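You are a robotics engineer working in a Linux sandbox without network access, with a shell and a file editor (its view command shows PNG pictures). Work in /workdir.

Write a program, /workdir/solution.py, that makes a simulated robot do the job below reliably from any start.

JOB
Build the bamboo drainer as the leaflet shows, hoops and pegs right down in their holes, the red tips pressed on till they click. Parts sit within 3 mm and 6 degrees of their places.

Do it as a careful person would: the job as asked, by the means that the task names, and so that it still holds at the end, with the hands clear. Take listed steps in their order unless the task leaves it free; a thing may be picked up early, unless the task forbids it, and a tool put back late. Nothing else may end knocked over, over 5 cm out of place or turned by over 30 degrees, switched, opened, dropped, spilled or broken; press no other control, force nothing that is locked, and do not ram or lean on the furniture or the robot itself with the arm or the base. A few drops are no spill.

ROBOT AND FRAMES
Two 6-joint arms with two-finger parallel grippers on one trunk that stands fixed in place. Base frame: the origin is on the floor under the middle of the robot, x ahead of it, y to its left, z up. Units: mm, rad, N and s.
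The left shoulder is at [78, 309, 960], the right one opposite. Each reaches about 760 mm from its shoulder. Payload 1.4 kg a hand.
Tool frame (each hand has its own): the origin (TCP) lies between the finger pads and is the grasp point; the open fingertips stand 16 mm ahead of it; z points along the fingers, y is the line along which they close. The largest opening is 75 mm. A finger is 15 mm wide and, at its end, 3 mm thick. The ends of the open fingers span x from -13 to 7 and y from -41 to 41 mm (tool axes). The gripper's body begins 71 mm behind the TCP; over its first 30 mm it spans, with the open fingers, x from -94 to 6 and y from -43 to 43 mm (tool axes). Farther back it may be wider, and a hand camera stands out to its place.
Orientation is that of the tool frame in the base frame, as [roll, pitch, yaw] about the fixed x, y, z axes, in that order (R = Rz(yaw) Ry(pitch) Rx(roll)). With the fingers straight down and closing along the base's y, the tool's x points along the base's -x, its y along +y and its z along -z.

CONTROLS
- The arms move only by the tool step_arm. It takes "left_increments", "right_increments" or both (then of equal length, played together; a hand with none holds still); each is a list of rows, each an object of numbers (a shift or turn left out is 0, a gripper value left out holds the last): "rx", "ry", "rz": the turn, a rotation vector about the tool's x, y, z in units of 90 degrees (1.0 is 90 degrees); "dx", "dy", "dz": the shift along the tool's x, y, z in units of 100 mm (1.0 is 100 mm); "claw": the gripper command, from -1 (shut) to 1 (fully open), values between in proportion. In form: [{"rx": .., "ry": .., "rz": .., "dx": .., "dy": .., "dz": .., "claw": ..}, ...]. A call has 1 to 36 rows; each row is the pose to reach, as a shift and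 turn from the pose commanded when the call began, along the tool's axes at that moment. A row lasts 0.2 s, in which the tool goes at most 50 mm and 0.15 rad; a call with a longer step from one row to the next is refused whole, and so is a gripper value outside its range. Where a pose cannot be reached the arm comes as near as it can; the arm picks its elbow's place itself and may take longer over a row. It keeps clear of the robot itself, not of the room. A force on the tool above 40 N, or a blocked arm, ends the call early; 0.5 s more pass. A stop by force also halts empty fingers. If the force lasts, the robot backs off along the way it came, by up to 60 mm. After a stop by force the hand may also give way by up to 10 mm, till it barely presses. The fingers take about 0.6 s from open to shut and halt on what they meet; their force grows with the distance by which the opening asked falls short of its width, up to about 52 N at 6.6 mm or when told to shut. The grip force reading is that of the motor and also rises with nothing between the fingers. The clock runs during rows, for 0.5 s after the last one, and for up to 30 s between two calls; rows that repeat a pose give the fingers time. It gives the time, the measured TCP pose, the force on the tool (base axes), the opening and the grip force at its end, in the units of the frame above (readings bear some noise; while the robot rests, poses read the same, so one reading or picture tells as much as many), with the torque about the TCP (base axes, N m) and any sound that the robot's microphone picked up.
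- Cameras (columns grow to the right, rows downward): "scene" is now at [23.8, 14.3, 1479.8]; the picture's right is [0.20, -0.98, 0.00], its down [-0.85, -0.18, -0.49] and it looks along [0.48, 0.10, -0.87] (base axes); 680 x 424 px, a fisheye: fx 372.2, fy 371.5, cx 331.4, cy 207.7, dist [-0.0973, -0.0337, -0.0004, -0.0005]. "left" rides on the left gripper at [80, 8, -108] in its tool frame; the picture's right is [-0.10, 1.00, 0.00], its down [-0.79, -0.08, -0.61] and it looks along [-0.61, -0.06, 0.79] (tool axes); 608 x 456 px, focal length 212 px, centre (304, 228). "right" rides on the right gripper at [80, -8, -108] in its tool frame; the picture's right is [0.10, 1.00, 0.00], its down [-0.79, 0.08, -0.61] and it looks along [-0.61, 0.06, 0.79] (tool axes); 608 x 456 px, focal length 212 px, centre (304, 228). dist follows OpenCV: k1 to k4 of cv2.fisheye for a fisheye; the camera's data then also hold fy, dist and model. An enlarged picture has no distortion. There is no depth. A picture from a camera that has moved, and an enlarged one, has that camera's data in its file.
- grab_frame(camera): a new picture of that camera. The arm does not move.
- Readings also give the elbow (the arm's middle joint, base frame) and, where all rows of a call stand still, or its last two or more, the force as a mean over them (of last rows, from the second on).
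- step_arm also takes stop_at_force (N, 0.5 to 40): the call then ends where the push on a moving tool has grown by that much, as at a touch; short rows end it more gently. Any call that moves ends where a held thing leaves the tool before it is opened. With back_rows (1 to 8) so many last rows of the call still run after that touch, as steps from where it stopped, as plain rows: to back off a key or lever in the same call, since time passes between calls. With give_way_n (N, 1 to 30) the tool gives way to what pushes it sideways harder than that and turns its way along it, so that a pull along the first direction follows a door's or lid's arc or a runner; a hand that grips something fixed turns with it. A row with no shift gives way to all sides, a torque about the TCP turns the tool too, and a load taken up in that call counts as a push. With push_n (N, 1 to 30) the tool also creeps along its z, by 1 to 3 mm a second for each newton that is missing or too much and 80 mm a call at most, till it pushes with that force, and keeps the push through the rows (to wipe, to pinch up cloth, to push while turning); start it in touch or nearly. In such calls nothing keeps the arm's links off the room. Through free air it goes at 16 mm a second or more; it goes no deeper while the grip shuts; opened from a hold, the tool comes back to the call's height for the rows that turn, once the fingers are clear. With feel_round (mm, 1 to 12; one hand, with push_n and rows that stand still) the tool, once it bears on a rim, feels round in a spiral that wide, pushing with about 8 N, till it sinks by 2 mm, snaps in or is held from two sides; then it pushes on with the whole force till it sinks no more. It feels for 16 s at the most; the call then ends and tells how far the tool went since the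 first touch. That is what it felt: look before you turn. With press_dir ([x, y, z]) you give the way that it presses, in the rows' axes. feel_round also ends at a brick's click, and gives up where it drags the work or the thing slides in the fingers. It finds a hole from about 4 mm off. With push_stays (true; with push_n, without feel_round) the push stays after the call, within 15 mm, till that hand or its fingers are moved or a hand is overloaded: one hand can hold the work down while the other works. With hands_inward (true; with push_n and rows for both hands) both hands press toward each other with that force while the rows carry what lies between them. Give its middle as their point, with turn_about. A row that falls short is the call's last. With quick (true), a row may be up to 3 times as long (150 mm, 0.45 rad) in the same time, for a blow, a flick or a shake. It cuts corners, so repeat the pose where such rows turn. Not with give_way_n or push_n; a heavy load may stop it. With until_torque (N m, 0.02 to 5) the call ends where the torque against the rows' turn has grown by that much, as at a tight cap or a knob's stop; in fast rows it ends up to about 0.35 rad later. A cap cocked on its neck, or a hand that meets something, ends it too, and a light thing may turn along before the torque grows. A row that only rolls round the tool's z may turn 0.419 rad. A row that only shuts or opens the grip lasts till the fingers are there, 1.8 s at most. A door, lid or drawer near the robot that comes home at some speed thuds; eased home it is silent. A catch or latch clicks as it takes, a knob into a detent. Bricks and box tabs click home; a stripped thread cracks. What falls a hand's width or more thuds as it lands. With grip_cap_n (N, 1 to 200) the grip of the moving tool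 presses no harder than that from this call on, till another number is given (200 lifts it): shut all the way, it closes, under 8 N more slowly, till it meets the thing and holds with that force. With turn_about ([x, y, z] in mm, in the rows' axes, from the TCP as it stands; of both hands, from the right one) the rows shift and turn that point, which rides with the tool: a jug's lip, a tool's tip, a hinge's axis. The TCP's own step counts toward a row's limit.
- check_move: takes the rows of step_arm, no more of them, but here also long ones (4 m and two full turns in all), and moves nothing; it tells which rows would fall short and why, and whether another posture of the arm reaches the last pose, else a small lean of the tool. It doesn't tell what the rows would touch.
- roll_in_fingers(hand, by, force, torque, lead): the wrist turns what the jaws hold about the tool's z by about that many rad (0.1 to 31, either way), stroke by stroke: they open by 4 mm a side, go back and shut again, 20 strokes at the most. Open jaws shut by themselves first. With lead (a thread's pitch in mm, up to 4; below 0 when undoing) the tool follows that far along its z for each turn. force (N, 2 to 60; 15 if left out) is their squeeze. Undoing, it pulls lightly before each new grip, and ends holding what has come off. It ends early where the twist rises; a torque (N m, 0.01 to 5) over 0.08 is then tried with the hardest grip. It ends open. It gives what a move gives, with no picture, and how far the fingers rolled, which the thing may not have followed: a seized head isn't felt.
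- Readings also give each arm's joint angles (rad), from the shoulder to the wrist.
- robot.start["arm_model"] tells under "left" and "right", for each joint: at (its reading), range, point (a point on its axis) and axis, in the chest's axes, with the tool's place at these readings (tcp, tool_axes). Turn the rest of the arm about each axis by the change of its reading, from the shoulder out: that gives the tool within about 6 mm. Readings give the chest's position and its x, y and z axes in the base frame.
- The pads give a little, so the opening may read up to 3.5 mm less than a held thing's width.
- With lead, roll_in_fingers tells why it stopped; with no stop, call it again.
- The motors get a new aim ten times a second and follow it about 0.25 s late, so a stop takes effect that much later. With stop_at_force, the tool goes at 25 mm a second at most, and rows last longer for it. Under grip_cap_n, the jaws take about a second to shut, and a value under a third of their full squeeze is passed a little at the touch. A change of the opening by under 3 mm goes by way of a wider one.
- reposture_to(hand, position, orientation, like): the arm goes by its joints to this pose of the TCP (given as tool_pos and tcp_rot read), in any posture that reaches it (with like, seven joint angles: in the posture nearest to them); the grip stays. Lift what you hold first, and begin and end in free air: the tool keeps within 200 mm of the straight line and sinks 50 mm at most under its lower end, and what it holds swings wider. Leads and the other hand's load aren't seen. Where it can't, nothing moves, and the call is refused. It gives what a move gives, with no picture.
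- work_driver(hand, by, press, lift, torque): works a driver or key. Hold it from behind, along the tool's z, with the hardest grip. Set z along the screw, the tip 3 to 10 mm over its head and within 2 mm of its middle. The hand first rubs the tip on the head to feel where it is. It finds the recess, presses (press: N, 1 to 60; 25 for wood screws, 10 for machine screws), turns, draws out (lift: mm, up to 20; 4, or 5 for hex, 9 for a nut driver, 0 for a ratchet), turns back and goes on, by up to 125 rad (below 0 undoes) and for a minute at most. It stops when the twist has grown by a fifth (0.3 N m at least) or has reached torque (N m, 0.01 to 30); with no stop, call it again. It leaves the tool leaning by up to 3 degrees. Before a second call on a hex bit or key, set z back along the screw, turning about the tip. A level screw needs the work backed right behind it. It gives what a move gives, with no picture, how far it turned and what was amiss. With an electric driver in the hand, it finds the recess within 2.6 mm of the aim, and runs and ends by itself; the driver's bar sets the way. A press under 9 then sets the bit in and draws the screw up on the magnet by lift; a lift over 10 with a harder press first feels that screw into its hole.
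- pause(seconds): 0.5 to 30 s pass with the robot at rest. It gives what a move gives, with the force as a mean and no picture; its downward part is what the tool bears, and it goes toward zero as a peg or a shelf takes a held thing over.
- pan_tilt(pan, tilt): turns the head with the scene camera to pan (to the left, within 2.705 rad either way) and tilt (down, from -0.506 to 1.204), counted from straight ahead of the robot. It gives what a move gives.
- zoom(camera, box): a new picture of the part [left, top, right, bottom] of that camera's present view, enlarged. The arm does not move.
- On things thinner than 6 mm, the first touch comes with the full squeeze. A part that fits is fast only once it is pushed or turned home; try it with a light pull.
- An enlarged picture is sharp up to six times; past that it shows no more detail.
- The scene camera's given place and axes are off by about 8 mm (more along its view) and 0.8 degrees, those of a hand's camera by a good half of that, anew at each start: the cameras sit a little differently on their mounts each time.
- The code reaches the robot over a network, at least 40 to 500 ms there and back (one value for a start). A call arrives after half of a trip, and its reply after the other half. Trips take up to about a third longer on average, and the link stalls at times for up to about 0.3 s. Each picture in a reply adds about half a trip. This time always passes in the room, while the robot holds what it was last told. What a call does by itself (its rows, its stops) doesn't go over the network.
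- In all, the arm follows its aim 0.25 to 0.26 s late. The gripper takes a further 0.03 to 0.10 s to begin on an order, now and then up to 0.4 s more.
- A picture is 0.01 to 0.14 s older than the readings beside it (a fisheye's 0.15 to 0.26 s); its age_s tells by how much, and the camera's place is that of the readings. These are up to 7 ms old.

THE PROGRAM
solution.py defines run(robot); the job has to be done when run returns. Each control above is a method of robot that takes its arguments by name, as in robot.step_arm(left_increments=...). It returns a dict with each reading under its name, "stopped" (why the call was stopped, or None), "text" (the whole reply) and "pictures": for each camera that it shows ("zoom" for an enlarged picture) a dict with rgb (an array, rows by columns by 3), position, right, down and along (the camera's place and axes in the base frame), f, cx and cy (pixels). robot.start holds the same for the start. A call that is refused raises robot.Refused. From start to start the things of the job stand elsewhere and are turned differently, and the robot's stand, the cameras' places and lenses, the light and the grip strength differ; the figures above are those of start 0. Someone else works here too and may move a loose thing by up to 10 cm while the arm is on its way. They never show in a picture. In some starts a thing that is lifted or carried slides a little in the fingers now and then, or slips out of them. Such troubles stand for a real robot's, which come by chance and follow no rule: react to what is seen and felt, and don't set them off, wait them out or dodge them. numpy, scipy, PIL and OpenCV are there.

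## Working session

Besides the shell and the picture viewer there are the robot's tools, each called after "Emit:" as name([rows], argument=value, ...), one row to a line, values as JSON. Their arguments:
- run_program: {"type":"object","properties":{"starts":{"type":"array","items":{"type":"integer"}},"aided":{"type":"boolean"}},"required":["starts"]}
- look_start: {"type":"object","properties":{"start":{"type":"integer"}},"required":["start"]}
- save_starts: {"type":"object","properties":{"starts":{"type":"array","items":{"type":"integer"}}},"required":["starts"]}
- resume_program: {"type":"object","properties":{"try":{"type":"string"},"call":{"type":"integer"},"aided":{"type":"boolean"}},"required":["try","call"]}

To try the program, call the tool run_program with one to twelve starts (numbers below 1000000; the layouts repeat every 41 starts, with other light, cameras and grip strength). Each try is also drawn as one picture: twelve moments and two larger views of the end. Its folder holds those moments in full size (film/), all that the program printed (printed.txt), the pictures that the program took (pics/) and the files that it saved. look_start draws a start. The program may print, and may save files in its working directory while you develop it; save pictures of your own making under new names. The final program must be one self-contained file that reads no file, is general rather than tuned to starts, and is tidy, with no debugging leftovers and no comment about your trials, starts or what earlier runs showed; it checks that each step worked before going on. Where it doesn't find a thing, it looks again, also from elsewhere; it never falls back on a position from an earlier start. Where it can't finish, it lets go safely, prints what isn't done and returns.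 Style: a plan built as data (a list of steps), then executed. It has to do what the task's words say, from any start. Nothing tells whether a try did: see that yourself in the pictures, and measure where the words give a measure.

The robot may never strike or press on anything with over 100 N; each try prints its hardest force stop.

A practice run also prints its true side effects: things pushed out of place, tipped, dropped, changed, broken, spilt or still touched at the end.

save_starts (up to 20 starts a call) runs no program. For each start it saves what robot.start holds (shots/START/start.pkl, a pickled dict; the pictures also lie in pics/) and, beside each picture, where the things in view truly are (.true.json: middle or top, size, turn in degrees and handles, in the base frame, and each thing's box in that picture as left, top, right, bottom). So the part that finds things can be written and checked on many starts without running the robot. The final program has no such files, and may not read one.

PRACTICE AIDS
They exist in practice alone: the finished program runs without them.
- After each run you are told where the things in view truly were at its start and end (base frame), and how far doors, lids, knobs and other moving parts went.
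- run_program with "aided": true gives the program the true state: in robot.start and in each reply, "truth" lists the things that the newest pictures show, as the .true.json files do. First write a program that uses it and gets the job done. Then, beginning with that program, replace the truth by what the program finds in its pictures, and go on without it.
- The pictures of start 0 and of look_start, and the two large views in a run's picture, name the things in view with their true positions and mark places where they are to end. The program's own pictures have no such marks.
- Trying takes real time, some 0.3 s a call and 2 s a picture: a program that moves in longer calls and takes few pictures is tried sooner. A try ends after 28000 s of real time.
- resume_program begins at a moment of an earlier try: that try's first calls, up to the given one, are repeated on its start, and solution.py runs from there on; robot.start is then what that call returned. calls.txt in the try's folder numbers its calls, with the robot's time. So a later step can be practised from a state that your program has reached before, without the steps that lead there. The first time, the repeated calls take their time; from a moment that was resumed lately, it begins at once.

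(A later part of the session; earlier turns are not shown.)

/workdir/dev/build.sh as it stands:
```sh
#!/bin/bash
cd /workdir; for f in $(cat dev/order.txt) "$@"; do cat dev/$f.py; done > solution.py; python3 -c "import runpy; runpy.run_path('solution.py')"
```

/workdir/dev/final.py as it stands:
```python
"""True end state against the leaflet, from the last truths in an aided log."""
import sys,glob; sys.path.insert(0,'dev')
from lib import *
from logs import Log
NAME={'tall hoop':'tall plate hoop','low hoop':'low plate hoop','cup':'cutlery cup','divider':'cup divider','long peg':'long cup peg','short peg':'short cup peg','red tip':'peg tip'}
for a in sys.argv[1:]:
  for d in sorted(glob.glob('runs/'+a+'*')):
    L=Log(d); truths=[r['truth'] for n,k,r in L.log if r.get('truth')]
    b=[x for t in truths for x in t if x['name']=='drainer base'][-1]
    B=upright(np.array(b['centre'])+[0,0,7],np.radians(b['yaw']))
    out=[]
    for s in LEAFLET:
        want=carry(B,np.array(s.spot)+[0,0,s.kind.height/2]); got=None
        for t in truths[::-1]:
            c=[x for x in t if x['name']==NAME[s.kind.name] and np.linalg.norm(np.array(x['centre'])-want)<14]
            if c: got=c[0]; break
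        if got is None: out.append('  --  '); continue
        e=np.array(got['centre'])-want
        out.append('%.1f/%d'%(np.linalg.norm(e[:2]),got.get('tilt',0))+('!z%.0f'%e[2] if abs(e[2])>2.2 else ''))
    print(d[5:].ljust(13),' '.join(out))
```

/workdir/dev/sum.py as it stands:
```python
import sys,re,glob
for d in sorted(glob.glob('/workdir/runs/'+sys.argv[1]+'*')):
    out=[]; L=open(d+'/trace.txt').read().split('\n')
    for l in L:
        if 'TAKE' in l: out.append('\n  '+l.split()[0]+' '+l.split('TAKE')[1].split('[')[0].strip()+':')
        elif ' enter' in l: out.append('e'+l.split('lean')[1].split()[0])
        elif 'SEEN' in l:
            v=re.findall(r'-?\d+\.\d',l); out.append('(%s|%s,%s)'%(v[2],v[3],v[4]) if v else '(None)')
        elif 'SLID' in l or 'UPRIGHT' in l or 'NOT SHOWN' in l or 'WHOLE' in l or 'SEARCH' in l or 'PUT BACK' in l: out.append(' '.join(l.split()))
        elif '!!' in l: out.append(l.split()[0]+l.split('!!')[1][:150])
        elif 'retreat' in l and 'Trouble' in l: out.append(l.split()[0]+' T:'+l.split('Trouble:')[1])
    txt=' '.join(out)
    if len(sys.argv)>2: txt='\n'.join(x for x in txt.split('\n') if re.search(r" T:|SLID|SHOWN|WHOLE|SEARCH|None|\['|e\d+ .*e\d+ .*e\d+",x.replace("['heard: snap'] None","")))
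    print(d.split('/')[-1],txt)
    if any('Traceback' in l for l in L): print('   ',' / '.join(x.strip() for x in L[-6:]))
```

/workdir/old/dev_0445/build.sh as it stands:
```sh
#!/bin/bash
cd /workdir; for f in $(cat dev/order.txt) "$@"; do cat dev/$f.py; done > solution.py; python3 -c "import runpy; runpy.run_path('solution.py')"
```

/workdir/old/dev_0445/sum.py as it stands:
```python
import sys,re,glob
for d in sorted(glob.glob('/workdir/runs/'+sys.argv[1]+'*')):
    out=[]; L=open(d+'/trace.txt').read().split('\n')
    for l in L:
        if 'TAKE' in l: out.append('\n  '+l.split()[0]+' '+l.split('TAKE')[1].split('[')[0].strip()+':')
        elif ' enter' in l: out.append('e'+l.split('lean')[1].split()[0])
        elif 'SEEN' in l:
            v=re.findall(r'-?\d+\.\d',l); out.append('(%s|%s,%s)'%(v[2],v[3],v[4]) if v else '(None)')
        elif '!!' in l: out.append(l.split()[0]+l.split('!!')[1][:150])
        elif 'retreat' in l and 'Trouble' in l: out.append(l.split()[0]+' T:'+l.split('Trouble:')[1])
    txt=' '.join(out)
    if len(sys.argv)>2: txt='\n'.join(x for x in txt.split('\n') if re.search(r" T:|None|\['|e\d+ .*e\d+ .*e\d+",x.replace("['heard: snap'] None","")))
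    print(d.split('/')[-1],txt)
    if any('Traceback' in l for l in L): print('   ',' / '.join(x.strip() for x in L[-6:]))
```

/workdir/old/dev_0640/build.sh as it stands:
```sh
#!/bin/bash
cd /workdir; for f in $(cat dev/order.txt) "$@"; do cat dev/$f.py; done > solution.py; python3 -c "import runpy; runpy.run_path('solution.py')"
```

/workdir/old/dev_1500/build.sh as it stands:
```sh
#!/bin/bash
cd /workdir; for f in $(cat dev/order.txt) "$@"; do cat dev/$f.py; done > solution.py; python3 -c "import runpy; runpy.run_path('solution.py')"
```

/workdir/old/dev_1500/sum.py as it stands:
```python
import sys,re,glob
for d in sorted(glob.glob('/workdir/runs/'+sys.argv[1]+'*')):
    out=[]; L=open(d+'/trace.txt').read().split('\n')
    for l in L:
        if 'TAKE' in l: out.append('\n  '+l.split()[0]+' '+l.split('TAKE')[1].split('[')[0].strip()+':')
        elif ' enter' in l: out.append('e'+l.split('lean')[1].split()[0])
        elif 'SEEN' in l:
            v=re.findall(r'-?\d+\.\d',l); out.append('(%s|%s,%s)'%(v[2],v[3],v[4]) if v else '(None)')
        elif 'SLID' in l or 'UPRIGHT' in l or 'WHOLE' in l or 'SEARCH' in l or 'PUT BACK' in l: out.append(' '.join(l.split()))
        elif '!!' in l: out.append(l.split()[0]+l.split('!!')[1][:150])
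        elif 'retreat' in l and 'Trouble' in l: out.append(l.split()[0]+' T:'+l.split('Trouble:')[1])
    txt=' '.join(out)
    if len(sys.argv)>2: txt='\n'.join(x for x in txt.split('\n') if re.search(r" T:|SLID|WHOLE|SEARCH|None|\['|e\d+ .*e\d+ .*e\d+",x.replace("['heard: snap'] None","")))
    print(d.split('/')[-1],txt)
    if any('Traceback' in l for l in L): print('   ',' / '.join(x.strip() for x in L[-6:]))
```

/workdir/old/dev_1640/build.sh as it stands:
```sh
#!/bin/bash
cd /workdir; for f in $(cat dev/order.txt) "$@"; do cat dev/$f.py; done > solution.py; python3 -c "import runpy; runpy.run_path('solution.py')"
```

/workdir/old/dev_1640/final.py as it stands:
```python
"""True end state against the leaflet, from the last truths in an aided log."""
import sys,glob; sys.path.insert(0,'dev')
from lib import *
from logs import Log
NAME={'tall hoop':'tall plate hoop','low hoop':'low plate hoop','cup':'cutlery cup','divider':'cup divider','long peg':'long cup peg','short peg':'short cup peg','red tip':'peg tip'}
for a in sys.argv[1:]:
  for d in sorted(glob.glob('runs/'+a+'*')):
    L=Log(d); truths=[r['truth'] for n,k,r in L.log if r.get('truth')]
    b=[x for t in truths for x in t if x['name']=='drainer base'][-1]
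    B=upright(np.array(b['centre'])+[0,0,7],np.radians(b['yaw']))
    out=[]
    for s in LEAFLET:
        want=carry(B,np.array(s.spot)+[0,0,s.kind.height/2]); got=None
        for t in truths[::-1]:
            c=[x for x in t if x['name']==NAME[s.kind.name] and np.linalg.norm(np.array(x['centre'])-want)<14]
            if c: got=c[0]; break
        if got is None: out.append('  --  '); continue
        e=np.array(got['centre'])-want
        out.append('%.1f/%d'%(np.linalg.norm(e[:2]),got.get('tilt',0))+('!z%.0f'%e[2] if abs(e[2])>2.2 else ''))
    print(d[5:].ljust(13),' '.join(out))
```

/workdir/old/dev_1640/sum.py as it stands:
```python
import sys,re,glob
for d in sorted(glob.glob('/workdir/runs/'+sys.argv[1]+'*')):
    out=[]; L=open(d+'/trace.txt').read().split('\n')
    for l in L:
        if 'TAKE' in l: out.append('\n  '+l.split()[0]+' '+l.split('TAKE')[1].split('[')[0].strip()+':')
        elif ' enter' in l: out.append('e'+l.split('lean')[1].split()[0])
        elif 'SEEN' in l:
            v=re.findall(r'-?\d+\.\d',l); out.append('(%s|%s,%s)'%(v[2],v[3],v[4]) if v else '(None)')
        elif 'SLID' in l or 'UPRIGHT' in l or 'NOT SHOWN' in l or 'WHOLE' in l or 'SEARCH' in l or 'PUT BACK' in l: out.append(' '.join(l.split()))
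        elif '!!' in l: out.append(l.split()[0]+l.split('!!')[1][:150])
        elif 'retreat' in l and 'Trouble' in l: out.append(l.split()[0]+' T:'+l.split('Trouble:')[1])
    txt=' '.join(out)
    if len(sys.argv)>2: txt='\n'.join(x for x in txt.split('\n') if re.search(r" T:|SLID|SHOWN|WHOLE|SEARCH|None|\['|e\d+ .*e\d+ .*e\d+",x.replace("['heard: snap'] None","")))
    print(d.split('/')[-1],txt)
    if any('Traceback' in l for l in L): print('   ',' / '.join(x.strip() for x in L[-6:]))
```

```bash
cd /workdir && bash dev/build.sh rec dbg && python3 dev/fric.py 031 2>&1 | sed -n 3,4p; awk 'length>120' dev/{head,core,solids,vision,parts,hand,planner,survey,arm,calib,skills,job}.py
```

```text
joint 1 n 359 fit 0.32 + 0.149 per 100mm mad 0.09 per-arm scale [0.92 0.97 1.01 1.04 1.12]
     306: 0.77 | 354: 0.86 | 397: 0.94 | 457: 0.99 | 538: 1.09 | 586: 1.25
```

Emit:
run_program(starts=[20,21,22,23,24,25,26,27,28,176,164,178], aided=true)

```text
start 20: the program ran to its end; ended at 1855 s after 1023 calls; force stops 0; side effects: none; picture: runs/033_start20/film.png
truly, at the start (base frame, mm): drainer base middle [566.0, -57.0, 758.0], turned -88.0 degrees; tall plate hoop middle [449.0, 258.0, 801.0], turned -76.0 degrees; tall plate hoop middle [470.0, 172.0, 801.0], turned -76.0 degrees; low plate hoop middle [438.0, 300.0, 783.0], turned -76.0 degrees; low plate hoop middle [459.0, 215.0, 783.0], turned -76.0 degrees; cutlery cup middle [606.0, 301.0, 805.0], turned -159.0 degrees; cup divider middle [596.0, 226.0, 815.0], turned -76.0 degrees; long cup peg middle [591.0, -302.0, 810.0], turned -78.0 degrees; long cup peg middle [605.0, -370.0, 810.0], turned -78.0 degrees; short cup peg middle [527.0, -315.0, 790.0], turned -78.0 degrees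; short cup peg middle [542.0, -384.0, 790.0], turned -78.0 degrees; peg tip middle [507.0, -385.0, 770.0], turned 75.0 degrees; peg tip middle [433.0, -417.0, 770.0], turned -41.0 degrees; peg packing middle [515.0, -354.0, 750.0], turned -78.0 degrees; hoop packing middle [512.0, 251.0, 750.0], turned -76.0 degrees
truly, at the end (base frame, mm): drainer base middle [566.0, -57.0, 758.0], turned -88.0 degrees; tall plate hoop middle [563.0, 81.0, 805.0], turned -88.0 degrees; tall plate hoop middle [563.0, 49.0, 805.0], turned -88.0 degrees; low plate hoop middle [564.0, 17.0, 787.0], turned -88.0 degrees; low plate hoop middle [565.0, -15.0, 787.0], turned -89.0 degrees; cutlery cup middle [571.0, -180.0, 810.0], turned -141.0 degrees; cup divider middle [572.0, -181.0, 824.0], turned -87.0 degrees; long cup peg middle [618.0, -61.0, 814.0], turned -58.0 degrees; long cup peg middle [620.0, -127.0, 814.0], turned -54.0 degrees; short cup peg middle [518.0, -63.0, 794.0], turned -69.0 degrees; short cup peg middle [520.0, -130.0, 794.0], turned 36.0 degrees; peg tip middle [620.0, -127.0, 883.0], turned 77.0 degrees; peg tip middle [618.0, -61.0, 883.0], turned 146.0 degrees; peg tip middle [518.0, -63.0, 843.0], turned 129.0 degrees; peg tip middle [520.0, -130.0, 843.0], turned -34.0 degrees
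Once more: the left arm does not reach that far.
Once more: the tall hoop cannot be brought to its place as it is held.
The drainer is built.

start 21: the program ran to its end; ended at 1471 s after 733 calls; force stops 0; side effects: none; picture: runs/033_start21/film.png
truly, at the start (base frame, mm): drainer base middle [472.0, -1.0, 758.0], turned 0.0 degrees; tall plate hoop middle [419.0, 392.0, 801.0], turned -77.0 degrees; tall plate hoop middle [439.0, 306.0, 801.0], turned -77.0 degrees; low plate hoop middle [409.0, 435.0, 783.0], turned -77.0 degrees; low plate hoop middle [429.0, 349.0, 783.0], turned -77.0 degrees; cutlery cup middle [545.0, 446.0, 805.0], turned -77.0 degrees; cup divider middle [554.0, 341.0, 815.0], turned -121.0 degrees; long cup peg middle [557.0, -179.0, 810.0], turned -89.0 degrees; long cup peg middle [559.0, -249.0, 810.0], turned -89.0 degrees; short cup peg middle [492.0, -181.0, 790.0], turned -89.0 degrees; short cup peg middle [494.0, -251.0, 790.0], turned -89.0 degrees; peg tip middle [427.0, -182.0, 770.0], turned 91.0 degrees; peg tip middle [416.0, -260.0, 770.0], turned -21.0 degrees; peg tip middle [375.0, -183.0, 770.0], turned 91.0 degrees; peg tip middle [377.0, -253.0, 770.0], turned 91.0 degrees; hoop packing middle [482.0, 384.0, 750.0], turned -77.0 degrees
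truly, at the end (base frame, mm): drainer base middle [472.0, -1.0, 758.0], turned 0.0 degrees; tall plate hoop middle [366.0, 0.0, 805.0], turned 180.0 degrees; tall plate hoop middle [334.0, 0.0, 805.0], turned 180.0 degrees; low plate hoop middle [432.0, -1.0, 787.0], turned 180.0 degrees; low plate hoop middle [398.0, 0.0, 787.0], turned 180.0 degrees; cutlery cup middle [596.0, 0.0, 810.0], turned -125.0 degrees; cup divider middle [597.0, 0.0, 824.0], turned 179.0 degrees; long cup peg middle [478.0, 51.0, 814.0], turned -66.0 degrees; long cup peg middle [544.0, 50.0, 814.0], turned -60.0 degrees; short cup peg middle [544.0, -49.0, 794.0], turned -35.0 degrees; short cup peg middle [477.0, -49.0, 794.0], turned -61.0 degrees; peg tip middle [544.0, 50.0, 883.0], turned 162.0 degrees; peg tip middle [544.0, -49.0, 843.0], turned 49.0 degrees; peg tip middle [477.0, 51.0, 883.0], turned 51.0 degrees; peg tip middle [477.0, -49.0, 843.0], turned 86.0 degrees
The drainer is built.

start 22: the program ran to its end; ended at 1415 s after 798 calls; force stops 0; side effects: none; picture: runs/033_start22/film.png
truly, at the start (base frame, mm): drainer base middle [468.0, -69.0, 758.0], turned -111.0 degrees; tall plate hoop middle [422.0, 269.0, 801.0], turned -96.0 degrees; tall plate hoop middle [413.0, 181.0, 801.0], turned -96.0 degrees; low plate hoop middle [426.0, 312.0, 783.0], turned -96.0 degrees; low plate hoop middle [417.0, 225.0, 783.0], turned -96.0 degrees; cutlery cup middle [558.0, 278.0, 805.0], turned -96.0 degrees; cup divider middle [550.0, 188.0, 815.0], turned -96.0 degrees; long cup peg middle [525.0, -334.0, 810.0], turned -82.0 degrees; long cup peg middle [535.0, -404.0, 810.0], turned -82.0 degrees; short cup peg middle [460.0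, -344.0, 790.0], turned -82.0 degrees; short cup peg middle [471.0, -413.0, 790.0], turned -82.0 degrees; peg tip middle [407.0, -341.0, 770.0], turned 61.0 degrees; peg tip middle [444.0, -446.0, 770.0], turned -92.0 degrees; peg tip middle [345.0, -361.0, 770.0], turned 98.0 degrees; peg tip middle [355.0, -430.0, 770.0], turned 98.0 degrees; hoop packing middle [479.0, 241.0, 750.0], turned -96.0 degrees
truly, at the end (base frame, mm): drainer base middle [468.0, -69.0, 758.0], turned -111.0 degrees; tall plate hoop middle [517.0, 60.0, 805.0], turned -111.0 degrees; tall plate hoop middle [506.0, 31.0, 805.0], turned -111.0 degrees; low plate hoop middle [483.0, -29.0, 787.0], turned -111.0 degrees; low plate hoop middle [494.0, 0.0, 787.0], turned -111.0 degrees; cutlery cup middle [426.0, -186.0, 810.0], turned -146.0 degrees; cup divider middle [427.0, -187.0, 824.0], turned -110.0 degrees; long cup peg middle [515.0, -91.0, 814.0], turned 100.0 degrees; long cup peg middle [491.0, -154.0, 814.0], turned -34.0 degrees; short cup peg middle [422.0, -56.0, 794.0], turned -25.0 degrees; short cup peg middle [398.0, -119.0, 794.0], turned 24.0 degrees; peg tip middle [422.0, -56.0, 844.0], turned 81.0 degrees; peg tip middle [398.0, -119.0, 843.0], turned 132.0 degrees; peg tip middle [515.0, -91.0, 883.0], turned 99.0 degrees; peg tip middle [491.0, -154.0, 883.0], turned 114.0 degrees
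The drainer is built.

start 23: the program ran to its end; ended at 1160 s after 650 calls; force stops 0; side effects: none; picture: runs/033_start23/film.png
truly, at the start (base frame, mm): drainer base middle [426.0, -31.0, 758.0], turned -91.0 degrees; tall plate hoop middle [354.0, 286.0, 801.0], turned -69.0 degrees; tall plate hoop middle [385.0, 203.0, 801.0], turned -69.0 degrees; low plate hoop middle [338.0, 327.0, 783.0], turned -69.0 degrees; low plate hoop middle [369.0, 244.0, 783.0], turned -69.0 degrees; cutlery cup middle [462.0, 363.0, 805.0], turned -179.0 degrees; cup divider middle [523.0, 287.0, 815.0], turned -140.0 degrees; long cup peg middle [452.0, -271.0, 810.0], turned -81.0 degrees; long cup peg middle [463.0, -340.0, 810.0], turned -81.0 degrees; short cup peg middle [387.0, -281.0, 790.0], turned -81.0 degrees; short cup peg middle [398.0, -350.0, 790.0], turned -81.0 degrees; peg tip middle [323.0, -291.0, 770.0], turned 99.0 degrees; peg tip middle [334.0, -361.0, 770.0], turned 99.0 degrees; peg tip middle [272.0, -300.0, 770.0], turned 99.0 degrees; peg tip middle [283.0, -369.0, 770.0], turned 99.0 degrees; hoop packing middle [418.0, 286.0, 750.0], turned -69.0 degrees
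truly, at the end (base frame, mm): drainer base middle [426.0, -31.0, 758.0], turned -91.0 degrees; tall plate hoop middle [428.0, 75.0, 805.0], turned -91.0 degrees; tall plate hoop middle [429.0, 107.0, 805.0], turned -91.0 degrees; low plate hoop middle [427.0, 43.0, 787.0], turned -91.0 degrees; low plate hoop middle [427.0, 11.0, 787.0], turned -91.0 degrees; cutlery cup middle [426.0, -155.0, 810.0], turned 165.0 degrees; cup divider middle [427.0, -156.0, 824.0], turned 179.0 degrees; long cup peg middle [478.0, -36.0, 814.0], turned -48.0 degrees; long cup peg middle [477.0, -103.0, 814.0], turned -56.0 degrees; short cup peg middle [378.0, -35.0, 794.0], turned -135.0 degrees; short cup peg middle [377.0, -102.0, 794.0], turned 28.0 degrees; peg tip middle [477.0, -103.0, 883.0], turned 92.0 degrees; peg tip middle [478.0, -37.0, 883.0], turned 78.0 degrees; peg tip middle [377.0, -102.0, 843.0], turned -141.0 degrees; peg tip middle [378.0, -35.0, 843.0], turned 57.0 degrees
The drainer is built.

start 24: the program ran to its end; ended at 1266 s after 739 calls; force stops 0; side effects: none; picture: runs/033_start24/film.png
truly, at the start (base frame, mm): drainer base middle [418.0, -52.0, 758.0], turned -1.0 degrees; tall plate hoop middle [422.0, 293.0, 801.0], turned -91.0 degrees; tall plate hoop middle [420.0, 205.0, 801.0], turned -91.0 degrees; low plate hoop middle [423.0, 337.0, 783.0], turned -91.0 degrees; low plate hoop middle [421.0, 249.0, 783.0], turned -91.0 degrees; cutlery cup middle [558.0, 313.0, 805.0], turned -91.0 degrees; cup divider middle [568.0, 204.0, 815.0], turned -50.0 degrees; long cup peg middle [519.0, -303.0, 810.0], turned -85.0 degrees; long cup peg middle [525.0, -373.0, 810.0], turned -85.0 degrees; short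 cup peg middle [455.0, -309.0, 790.0], turned -85.0 degrees; short cup peg middle [460.0, -379.0, 790.0], turned -85.0 degrees; peg tip middle [390.0, -314.0, 770.0], turned 95.0 degrees; peg tip middle [396.0, -384.0, 770.0], turned 95.0 degrees; peg tip middle [338.0, -319.0, 770.0], turned 95.0 degrees; peg tip middle [344.0, -388.0, 770.0], turned 95.0 degrees; peg packing middle [438.0, -345.0, 750.0], turned -85.0 degrees
truly, at the end (base frame, mm): drainer base middle [418.0, -52.0, 758.0], turned -1.0 degrees; tall plate hoop middle [311.0, -51.0, 805.0], turned 179.0 degrees; tall plate hoop middle [280.0, -50.0, 805.0], turned 179.0 degrees; low plate hoop middle [375.0, -51.0, 787.0], turned 179.0 degrees; low plate hoop middle [344.0, -51.0, 787.0], turned 179.0 degrees; cutlery cup middle [542.0, -52.0, 810.0], turned -127.0 degrees; cup divider middle [543.0, -53.0, 824.0], turned -91.0 degrees; long cup peg middle [490.0, 0.0, 814.0], turned -50.0 degrees; long cup peg middle [423.0, 0.0, 814.0], turned -35.0 degrees; short cup peg middle [422.0, -100.0, 794.0], turned -51.0 degrees; short cup peg middle [489.0, -101.0, 794.0], turned -57.0 degrees; peg tip middle [423.0, 0.0, 883.0], turned 78.0 degrees; peg tip middle [490.0, 0.0, 883.0], turned 85.0 degrees; peg tip middle [489.0, -101.0, 843.0], turned 154.0 degrees; peg tip middle [422.0, -100.0, 843.0], turned 115.0 degrees
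The drainer is built.

start 25: the program ran to its end; ended at 1372 s after 790 calls; force stops 0; side effects: none; picture: runs/033_start25/film.png
truly, at the start (base frame, mm): drainer base middle [489.0, -121.0, 758.0], turned 82.0 degrees; tall plate hoop middle [418.0, 210.0, 801.0], turned -90.0 degrees; tall plate hoop middle [417.0, 122.0, 801.0], turned -90.0 degrees; low plate hoop middle [418.0, 254.0, 783.0], turned -90.0 degrees; low plate hoop middle [417.0, 166.0, 783.0], turned -90.0 degrees; cutlery cup middle [553.0, 232.0, 805.0], turned -90.0 degrees; cup divider middle [518.0, 158.0, 815.0], turned -16.0 degrees; long cup peg middle [572.0, -403.0, 810.0], turned -92.0 degrees; long cup peg middle [570.0, -473.0, 810.0], turned -92.0 degrees; short cup peg middle [507.0, -401.0, 790.0], turned -92.0 degrees; short cup peg middle [505.0, -471.0, 790.0], turned -92.0 degrees; peg tip middle [470.0, -372.0, 770.0], turned -76.0 degrees; peg tip middle [440.0, -469.0, 770.0], turned 88.0 degrees; peg tip middle [400.0, -405.0, 770.0], turned -154.0 degrees; peg tip middle [391.0, -493.0, 770.0], turned 146.0 degrees; peg packing middle [486.0, -436.0, 750.0], turned -92.0 degrees
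truly, at the end (base frame, mm): drainer base middle [489.0, -121.0, 758.0], turned 82.0 degrees; tall plate hoop middle [471.0, -258.0, 805.0], turned -98.0 degrees; tall plate hoop middle [476.0, -226.0, 805.0], turned -98.0 degrees; low plate hoop middle [480.0, -195.0, 787.0], turned -98.0 degrees; low plate hoop middle [484.0, -163.0, 787.0], turned -98.0 degrees; cutlery cup middle [504.0, 1.0, 810.0], turned -143.0 degrees; cup divider middle [504.0, 0.0, 824.0], turned -8.0 degrees; long cup peg middle [447.0, -43.0, 814.0], turned -58.0 degrees; long cup peg middle [438.0, -109.0, 814.0], turned -47.0 degrees; short cup peg middle [538.0, -122.0, 794.0], turned -46.0 degrees; short cup peg middle [547.0, -56.0, 794.0], turned -62.0 degrees; peg tip middle [547.0, -56.0, 843.0], turned 17.0 degrees; peg tip middle [438.0, -109.0, 883.0], turned 142.0 degrees; peg tip middle [538.0, -122.0, 843.0], turned -145.0 degrees; peg tip middle [447.0, -43.0, 883.0], turned -176.0 degrees
The drainer is built.

start 26: the program ran to its end; ended at 1374 s after 730 calls; force stops 0; side effects: none; picture: runs/033_start26/film.png
truly, at the start (base frame, mm): drainer base middle [496.0, 35.0, 758.0], turned -88.0 degrees; tall plate hoop middle [353.0, 365.0, 801.0], turned -83.0 degrees; tall plate hoop middle [364.0, 278.0, 801.0], turned -83.0 degrees; low plate hoop middle [347.0, 409.0, 783.0], turned -83.0 degrees; low plate hoop middle [358.0, 321.0, 783.0], turned -83.0 degrees; cutlery cup middle [510.0, 419.0, 805.0], turned -152.0 degrees; cup divider middle [484.0, 318.0, 815.0], turned -173.0 degrees; long cup peg middle [487.0, -230.0, 810.0], turned -60.0 degrees; long cup peg middle [522.0, -291.0, 810.0], turned -60.0 degrees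; short cup peg middle [431.0, -263.0, 790.0], turned -60.0 degrees; short cup peg middle [466.0, -323.0, 790.0], turned -60.0 degrees; peg tip middle [374.0, -295.0, 770.0], turned 120.0 degrees; peg tip middle [429.0, -337.0, 770.0], turned -41.0 degrees; peg tip middle [331.0, -293.0, 770.0], turned 168.0 degrees; peg tip middle [385.0, -383.0, 770.0], turned -112.0 degrees; hoop packing middle [415.0, 351.0, 750.0], turned -83.0 degrees
truly, at the end (base frame, mm): drainer base middle [496.0, 35.0, 758.0], turned -88.0 degrees; tall plate hoop middle [493.0, 173.0, 805.0], turned -88.0 degrees; tall plate hoop middle [493.0, 143.0, 805.0], turned -88.0 degrees; low plate hoop middle [494.0, 109.0, 787.0], turned -88.0 degrees; low plate hoop middle [495.0, 77.0, 787.0], turned -88.0 degrees; cutlery cup middle [502.0, -90.0, 810.0], turned 171.0 degrees; cup divider middle [503.0, -91.0, 824.0], turned 92.0 degrees; long cup peg middle [551.0, -35.0, 814.0], turned -47.0 degrees; long cup peg middle [549.0, 31.0, 814.0], turned -29.0 degrees; short cup peg middle [449.0, 28.0, 794.0], turned -10.0 degrees; short cup peg middle [451.0, -39.0, 794.0], turned 46.0 degrees; peg tip middle [551.0, -36.0, 883.0], turned 113.0 degrees; peg tip middle [549.0, 31.0, 883.0], turned -53.0 degrees; peg tip middle [451.0, -39.0, 843.0], turned -118.0 degrees; peg tip middle [449.0, 28.0, 843.0], turned -178.0 degrees
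Once more: the hand does not see the red tip where it was.
The drainer is built.

start 27: the program ran to its end; ended at 1344 s after 759 calls; force stops 0; side effects: none; picture: runs/033_start27/film.png
truly, at the start (base frame, mm): drainer base middle [530.0, -36.0, 758.0], turned 44.0 degrees; tall plate hoop middle [483.0, 298.0, 801.0], turned -70.0 degrees; tall plate hoop middle [513.0, 215.0, 801.0], turned -70.0 degrees; low plate hoop middle [467.0, 339.0, 783.0], turned -70.0 degrees; low plate hoop middle [498.0, 256.0, 783.0], turned -70.0 degrees; cutlery cup middle [601.0, 366.0, 805.0], turned -70.0 degrees; cup divider middle [654.0, 265.0, 815.0], turned 24.0 degrees; long cup peg middle [615.0, -308.0, 810.0], turned -99.0 degrees; long cup peg middle [604.0, -377.0, 810.0], turned -99.0 degrees; short cup peg middle [551.0, -298.0, 790.0], turned -99.0 degrees; short cup peg middle [540.0, -367.0, 790.0], turned -99.0 degrees; peg tip middle [487.0, -275.0, 770.0], turned 80.0 degrees; peg tip middle [476.0, -357.0, 770.0], turned 81.0 degrees; peg tip middle [436.0, -280.0, 770.0], turned 81.0 degrees; peg tip middle [425.0, -349.0, 770.0], turned 81.0 degrees; hoop packing middle [547.0, 298.0, 750.0], turned -70.0 degrees
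truly, at the end (base frame, mm): drainer base middle [530.0, -36.0, 758.0], turned 44.0 degrees; tall plate hoop middle [431.0, -131.0, 805.0], turned -136.0 degrees; tall plate hoop middle [452.0, -111.0, 805.0], turned -136.0 degrees; low plate hoop middle [477.0, -87.0, 787.0], turned -136.0 degrees; low plate hoop middle [500.0, -65.0, 787.0], turned -136.0 degrees; cutlery cup middle [619.0, 51.0, 810.0], turned -103.0 degrees; cup divider middle [619.0, 51.0, 824.0], turned 41.0 degrees; long cup peg middle [498.0, 5.0, 814.0], turned -60.0 degrees; long cup peg middle [546.0, 51.0, 814.0], turned -67.0 degrees; short cup peg middle [615.0, -20.0, 794.0], turned -17.0 degrees; short cup peg middle [567.0, -67.0, 794.0], turned -35.0 degrees; peg tip middle [615.0, -21.0, 843.0], turned 59.0 degrees; peg tip middle [546.0, 51.0, 883.0], turned 86.0 degrees; peg tip middle [567.0, -67.0, 843.0], turned 155.0 degrees; peg tip middle [498.0, 5.0, 883.0], turned 71.0 degrees
The drainer is built.

start 28: the program ran to its end; ended at 1519 s after 846 calls; force stops 0; side effects: none; picture: runs/033_start28/film.png
truly, at the start (base frame, mm): drainer base middle [537.0, 43.0, 758.0], turned 173.0 degrees; tall plate hoop middle [483.0, 299.0, 801.0], turned -91.0 degrees; tall plate hoop middle [480.0, 211.0, 801.0], turned -91.0 degrees; low plate hoop middle [484.0, 343.0, 783.0], turned -91.0 degrees; low plate hoop middle [481.0, 255.0, 783.0], turned -91.0 degrees; cutlery cup middle [609.0, 318.0, 805.0], turned -101.0 degrees; cup divider middle [616.0, 229.0, 815.0], turned -91.0 degrees; long cup peg middle [625.0, -300.0, 810.0], turned -111.0 degrees; long cup peg middle [600.0, -366.0, 810.0], turned -111.0 degrees; short cup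 peg middle [564.0, -277.0, 790.0], turned -111.0 degrees; short cup peg middle [539.0, -342.0, 790.0], turned -111.0 degrees; peg tip middle [528.0, -273.0, 770.0], turned 61.0 degrees; peg tip middle [479.0, -319.0, 770.0], turned 69.0 degrees; peg tip middle [455.0, -235.0, 770.0], turned 69.0 degrees; peg tip middle [430.0, -301.0, 770.0], turned 69.0 degrees; peg packing middle [533.0, -303.0, 750.0], turned -111.0 degrees
truly, at the end (base frame, mm): drainer base middle [537.0, 43.0, 758.0], turned 173.0 degrees; tall plate hoop middle [644.0, 30.0, 805.0], turned 173.0 degrees; tall plate hoop middle [676.0, 25.0, 805.0], turned -7.0 degrees; low plate hoop middle [610.0, 34.0, 787.0], turned -7.0 degrees; low plate hoop middle [578.0, 38.0, 787.0], turned -7.0 degrees; cutlery cup middle [413.0, 56.0, 810.0], turned -143.0 degrees; cup divider middle [414.0, 56.0, 824.0], turned -98.0 degrees; long cup peg middle [459.0, 0.0, 814.0], turned -71.0 degrees; long cup peg middle [525.0, -8.0, 814.0], turned -72.0 degrees; short cup peg middle [538.0, 91.0, 794.0], turned -39.0 degrees; short cup peg middle [471.0, 100.0, 794.0], turned -40.0 degrees; peg tip middle [538.0, 91.0, 843.0], turned 120.0 degrees; peg tip middle [471.0, 100.0, 843.0], turned 159.0 degrees; peg tip middle [459.0, 0.0, 883.0], turned 98.0 degrees; peg tip middle [525.0, -8.0, 883.0], turned 93.0 degrees
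Once more: the hand does not see the red tip where it was.
The drainer is built.

start 176: the program ran to its end; ended at 1399 s after 765 calls; force stops 0; side effects: none; picture: runs/033_start176/film.png
truly, at the start (base frame, mm): drainer base middle [529.0, -75.0, 758.0], turned 99.0 degrees; tall plate hoop middle [421.0, 264.0, 801.0], turned -87.0 degrees; tall plate hoop middle [426.0, 176.0, 801.0], turned -87.0 degrees; low plate hoop middle [419.0, 308.0, 783.0], turned -87.0 degrees; low plate hoop middle [424.0, 220.0, 783.0], turned -87.0 degrees; cutlery cup middle [522.0, 305.0, 805.0], turned 53.0 degrees; cup divider middle [560.0, 204.0, 815.0], turned -87.0 degrees; long cup peg middle [571.0, -370.0, 810.0], turned -95.0 degrees; long cup peg middle [565.0, -440.0, 810.0], turned -95.0 degrees; short cup peg middle [506.0, -364.0, 790.0], turned -95.0 degrees; short cup peg middle [500.0, -434.0, 790.0], turned -95.0 degrees; peg tip middle [441.0, -358.0, 770.0], turned 85.0 degrees; peg tip middle [438.0, -442.0, 770.0], turned 66.0 degrees; peg tip middle [390.0, -353.0, 770.0], turned 85.0 degrees; peg tip middle [383.0, -423.0, 770.0], turned 85.0 degrees; hoop packing middle [482.0, 245.0, 750.0], turned -87.0 degrees
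truly, at the end (base frame, mm): drainer base middle [529.0, -75.0, 758.0], turned 99.0 degrees; tall plate hoop middle [552.0, -211.0, 805.0], turned -81.0 degrees; tall plate hoop middle [546.0, -180.0, 805.0], turned -81.0 degrees; low plate hoop middle [536.0, -116.0, 787.0], turned -81.0 degrees; low plate hoop middle [541.0, -148.0, 787.0], turned -81.0 degrees; cutlery cup middle [506.0, 46.0, 810.0], turned 172.0 degrees; cup divider middle [506.0, 45.0, 824.0], turned -81.0 degrees; long cup peg middle [466.0, -13.0, 814.0], turned -56.0 degrees; long cup peg middle [477.0, -79.0, 814.0], turned -41.0 degrees; short cup peg middle [576.0, -62.0, 794.0], turned -61.0 degrees; short cup peg middle [565.0, 4.0, 794.0], turned -48.0 degrees; peg tip middle [576.0, -62.0, 843.0], turned 70.0 degrees; peg tip middle [565.0, 4.0, 843.0], turned 95.0 degrees; peg tip middle [466.0, -13.0, 883.0], turned 100.0 degrees; peg tip middle [477.0, -79.0, 883.0], turned 100.0 degrees
The drainer is built.

start 164: the program ran to its end; ended at 1350 s after 795 calls; force stops 0; side effects: none; picture: runs/033_start164/film.png
truly, at the start (base frame, mm): drainer base middle [499.0, -68.0, 758.0], turned 95.0 degrees; tall plate hoop middle [504.0, 266.0, 801.0], turned -85.0 degrees; tall plate hoop middle [511.0, 178.0, 801.0], turned -85.0 degrees; low plate hoop middle [500.0, 310.0, 783.0], turned -85.0 degrees; low plate hoop middle [507.0, 222.0, 783.0], turned -85.0 degrees; cutlery cup middle [636.0, 300.0, 805.0], turned -85.0 degrees; cup divider middle [674.0, 231.0, 815.0], turned 85.0 degrees; long cup peg middle [591.0, -359.0, 810.0], turned -99.0 degrees; long cup peg middle [581.0, -428.0, 810.0], turned -99.0 degrees; short cup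 peg middle [527.0, -349.0, 790.0], turned -99.0 degrees; short cup peg middle [517.0, -418.0, 790.0], turned -99.0 degrees; peg tip middle [463.0, -339.0, 770.0], turned 81.0 degrees; peg tip middle [452.0, -408.0, 770.0], turned 81.0 degrees; peg tip middle [405.0, -299.0, 770.0], turned -86.0 degrees; peg tip middle [377.0, -402.0, 770.0], turned 131.0 degrees; peg packing middle [502.0, -381.0, 750.0], turned -99.0 degrees
truly, at the end (base frame, mm): drainer base middle [500.0, -68.0, 758.0], turned 95.0 degrees; tall plate hoop middle [513.0, -206.0, 805.0], turned -85.0 degrees; tall plate hoop middle [510.0, -174.0, 805.0], turned -85.0 degrees; low plate hoop middle [503.0, -110.0, 787.0], turned -85.0 degrees; low plate hoop middle [506.0, -142.0, 787.0], turned -85.0 degrees; cutlery cup middle [485.0, 55.0, 810.0], turned -113.0 degrees; cup divider middle [486.0, 55.0, 824.0], turned 95.0 degrees; long cup peg middle [441.0, -2.0, 814.0], turned -51.0 degrees; long cup peg middle [447.0, -68.0, 814.0], turned -54.0 degrees; short cup peg middle [540.0, 8.0, 794.0], turned -44.0 degrees; short cup peg middle [547.0, -59.0, 794.0], turned -38.0 degrees; peg tip middle [547.0, -59.0, 843.0], turned 168.0 degrees; peg tip middle [540.0, 8.0, 843.0], turned -163.0 degrees; peg tip middle [447.0, -68.0, 883.0], turned -105.0 degrees; peg tip middle [441.0, -2.0, 883.0], turned 13.0 degrees
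The drainer is built.

start 178: the program ran to its end; ended at 1735 s after 826 calls; force stops 0; side effects: none; picture: runs/033_start178/film.png
truly, at the start (base frame, mm): drainer base middle [561.0, -21.0, 758.0], turned 97.0 degrees; tall plate hoop middle [524.0, 306.0, 801.0], turned -92.0 degrees; tall plate hoop middle [521.0, 218.0, 801.0], turned -92.0 degrees; low plate hoop middle [525.0, 350.0, 783.0], turned -92.0 degrees; low plate hoop middle [522.0, 262.0, 783.0], turned -92.0 degrees; cutlery cup middle [679.0, 343.0, 805.0], turned 91.0 degrees; cup divider middle [640.0, 264.0, 815.0], turned -60.0 degrees; long cup peg middle [601.0, -299.0, 810.0], turned -79.0 degrees; long cup peg middle [614.0, -368.0, 810.0], turned -79.0 degrees; short cup peg middle [537.0, -312.0, 790.0], turned -79.0 degrees; short cup peg middle [551.0, -380.0, 790.0], turned -79.0 degrees; peg tip middle [464.0, -309.0, 770.0], turned -156.0 degrees; peg tip middle [500.0, -405.0, 770.0], turned -126.0 degrees; peg tip middle [422.0, -335.0, 770.0], turned 101.0 degrees; peg tip middle [436.0, -404.0, 770.0], turned 101.0 degrees; peg packing middle [524.0, -350.0, 750.0], turned -79.0 degrees
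truly, at the end (base frame, mm): drainer base middle [561.0, -21.0, 758.0], turned 97.0 degrees; tall plate hoop middle [578.0, -157.0, 805.0], turned -83.0 degrees; tall plate hoop middle [574.0, -126.0, 805.0], turned -83.0 degrees; low plate hoop middle [566.0, -62.0, 787.0], turned -83.0 degrees; low plate hoop middle [571.0, -94.0, 787.0], turned -83.0 degrees; cutlery cup middle [543.0, 102.0, 810.0], turned 75.0 degrees; cup divider middle [544.0, 102.0, 824.0], turned -84.0 degrees; long cup peg middle [500.0, 44.0, 814.0], turned -42.0 degrees; long cup peg middle [508.0, -22.0, 814.0], turned -40.0 degrees; short cup peg middle [608.0, -9.0, 794.0], turned 2.0 degrees; short cup peg middle [599.0, 57.0, 794.0], turned -39.0 degrees; peg tip middle [608.0, -10.0, 844.0], turned -62.0 degrees; peg tip middle [599.0, 57.0, 843.0], turned -117.0 degrees; peg tip middle [508.0, -22.0, 883.0], turned 85.0 degrees; peg tip middle [500.0, 44.0, 883.0], turned 99.0 degrees
The drainer is built.
```

```bash
cd /workdir; python3 dev/sum.py 033 x | cut -c1-220; python3 dev/final.py 033 | cut -c1-220
```

```text
033_start164   395 long peg: e20 e21 e21 e21 (-0.7|0.2,0.1) (-0.8|-0.2,0.5) 
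033_start176 
033_start178   142 tall hoop: e50 e51 e50 (-0.0|-0.3,0.2) (-0.1|-1.8,-0.3) 222 UPRIGHT (-0.2|-0.1,0.1) 
  535 short peg: e47 e45 e46 (-0.5|-0.2,0.3) (0.1|0.1,0.3) 
  664 red tip: e45 702 ['heard: snap', 'stopped in row 4 (right hand): the arm was blocked; the commanded pose is now the measured one'] stopped in row 4 (right hand): the  702 T: stopped in row 4 (right hand): the arm w
033_start20   84 tall hoop: 96 SLID [-0.3 -1.8 -3.2][0.8 -2.5 0.9] sup 0.89 99 SLID [-2.5 -2.0 -2.8][1.5 0.5 0.5] sup 0.86 e35 (-0.4|0.1,-0.4) (-0.3|-1.8,-0.3) 145 UPRIGHT (-0.7|0.1,-0.0) 
  160 tall hoop: e28 e26 e27 e27 e27 e27 e27 283 SLID [-3.5 -0.1 -0.1][0.5 -3.8 1.5] sup 0.91 305 T: the left arm does not reach that far 311 T: the tall hoop cannot be brought to its place as it is held 312 PUT BACK e25
  419 low hoop: e37 e37 e39 e41 e41 (1.1|0.4,0.5) (0.1|-0.0,-0.1) 
  599 cup: 612 SLID [2.1 -2.4 -21.9][-0.9 -1.3 0.0] sup 0.92 e63 (1.1|1.0,1.4) (0.1|0.0,0.1) 
  641 divider: e67 (None) (-0.5|0.5,0.7) 
  860 red tip: e45 898 ['heard: snap', 'stopped in row 4 (right hand): the arm was blocked; the commanded pose is now the measured one'] stopped in row 4 (right hand): the  898 T: stopped in row 4 (right hand): the arm w
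033_start21 
033_start22   228 low hoop: e30 e29 e31 e31 (1.0|0.0,0.5) (0.6|-2.2,1.1) 328 UPRIGHT (1.0|2.5,-0.9) 336 UPRIGHT (0.7|2.3,-0.8) 344 UPRIGHT (0.9|2.3,-0.8) 
  554 short peg: e0 e1 e1 (-1.9|-0.3,-0.1) (-0.2|1.3,0.8) 
033_start23 
033_start24 
033_start25   406 long peg: 422 SLID [0.8 -3.5 -0.9][0.4 0.3 0.1] sup 0.90 e10 (-1.6|0.2,0.1) (0.1|0.1,0.0) 
033_start26   600 red tip: 606 T: the hand does not see the red tip where it was 608 SEARCH red tip 130.0 Arm [358 -330 764][0.0 0.0 1.0] 
033_start27   129 tall hoop: e31 e30 e31 (1.6|0.8,0.4) (-0.1|1.4,-1.7) 203 UPRIGHT (-0.1|1.9,-2.0) 215 UPRIGHT (-0.4|-1.4,1.9) 227 UPRIGHT (-0.1|-1.8,2.5) 
033_start28   705 red tip: e35 738 ['stopped in row 3 (right hand): the arm was blocked; the commanded pose is now the measured one'] stopped in row 3 (right hand): the arm was blocked 738 T: stopped in row 3 (right hand
  761 red tip: 767 T: the hand does not see the red tip where it was 771 SEARCH red tip 130.0 Arm [457 -286 781][0.0 0.0 1.0] 
033_start164  1.0/0 0.8/0 0.5/0 0.7/0 2.1/0 1.1/0 0.6/0 1.2/0 0.3/0 1.5/0 0.6/0 1.2/0 0.3/0 1.5/0
033_start176  1.5/0 0.4/0 0.5/0 0.8/0 1.6/0 2.2/0 0.5/0 0.7/0 1.0/0 0.7/0 0.5/0 0.7/1 1.0/0 0.7/2
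033_start178  1.1/0 0.4/0 1.1/0 0.8/0 1.0/0 0.7/0 1.0/0 0.6/0 1.6/0 1.3/0 1.0/1 0.6/0 0.6/2 1.3/1
033_start20   1.8/0 0.7/0 0.6/0 0.5/0 1.5/0 0.8/0 1.2/0 0.7/0 0.5/0 0.7/0 1.2/1 0.7/0 0.5/0 0.7/0
033_start21   1.0/0 1.0/0 1.0/0 2.1/3 1.3/0 1.9/0 1.4/0 1.2/0 0.4/0 0.4/0 0.4/2 1.2/0 0.4/0 0.4/0
033_start22   0.5/0 0.9/0 0.6/2 0.7/0 0.9/0 2.3/0 1.0/0 0.6/0 0.4/0 0.4/0 1.0/0 0.6/0 0.4/0 0.4/0
033_start23   0.6/0 0.2/0 0.3/0 0.3/0 0.5/0 1.8/0 0.6/0 0.6/0 0.2/0 0.2/0 0.4/1 0.6/0 0.2/0 0.2/0
033_start24   0.4/0 1.2/0 0.3/0 0.9/0 0.5/0 1.8/0 0.6/0 1.2/0 0.2/0 0.2/0 0.6/0 1.2/0 0.2/0 0.2/0
033_start25   1.2/0 1.8/0 1.4/0 0.9/0 0.6/0 1.6/0 0.1/0 0.4/0 1.4/0 1.0/0 0.1/0 0.4/0 1.4/0 1.0/0
033_start26   1.8/0 2.0/3 0.6/0 0.5/0 1.7/0 2.7/0 1.4/0 0.4/0 0.9/0 0.8/0 1.4/0 1.3/0 0.9/1 0.8/0
033_start27   1.0/0 2.1/3 0.6/0 0.4/0 1.7/0 1.7/0 0.9/0 0.7/0 0.5/0 0.7/0 0.9/0 0.7/0 0.5/1 0.4/0
033_start28   2.2/3 1.6/3 0.6/0 0.8/0 1.2/0 0.2/0 1.0/0 0.5/0 0.2/0 1.1/0 1.0/1 0.5/1 0.2/0 1.1/1
```

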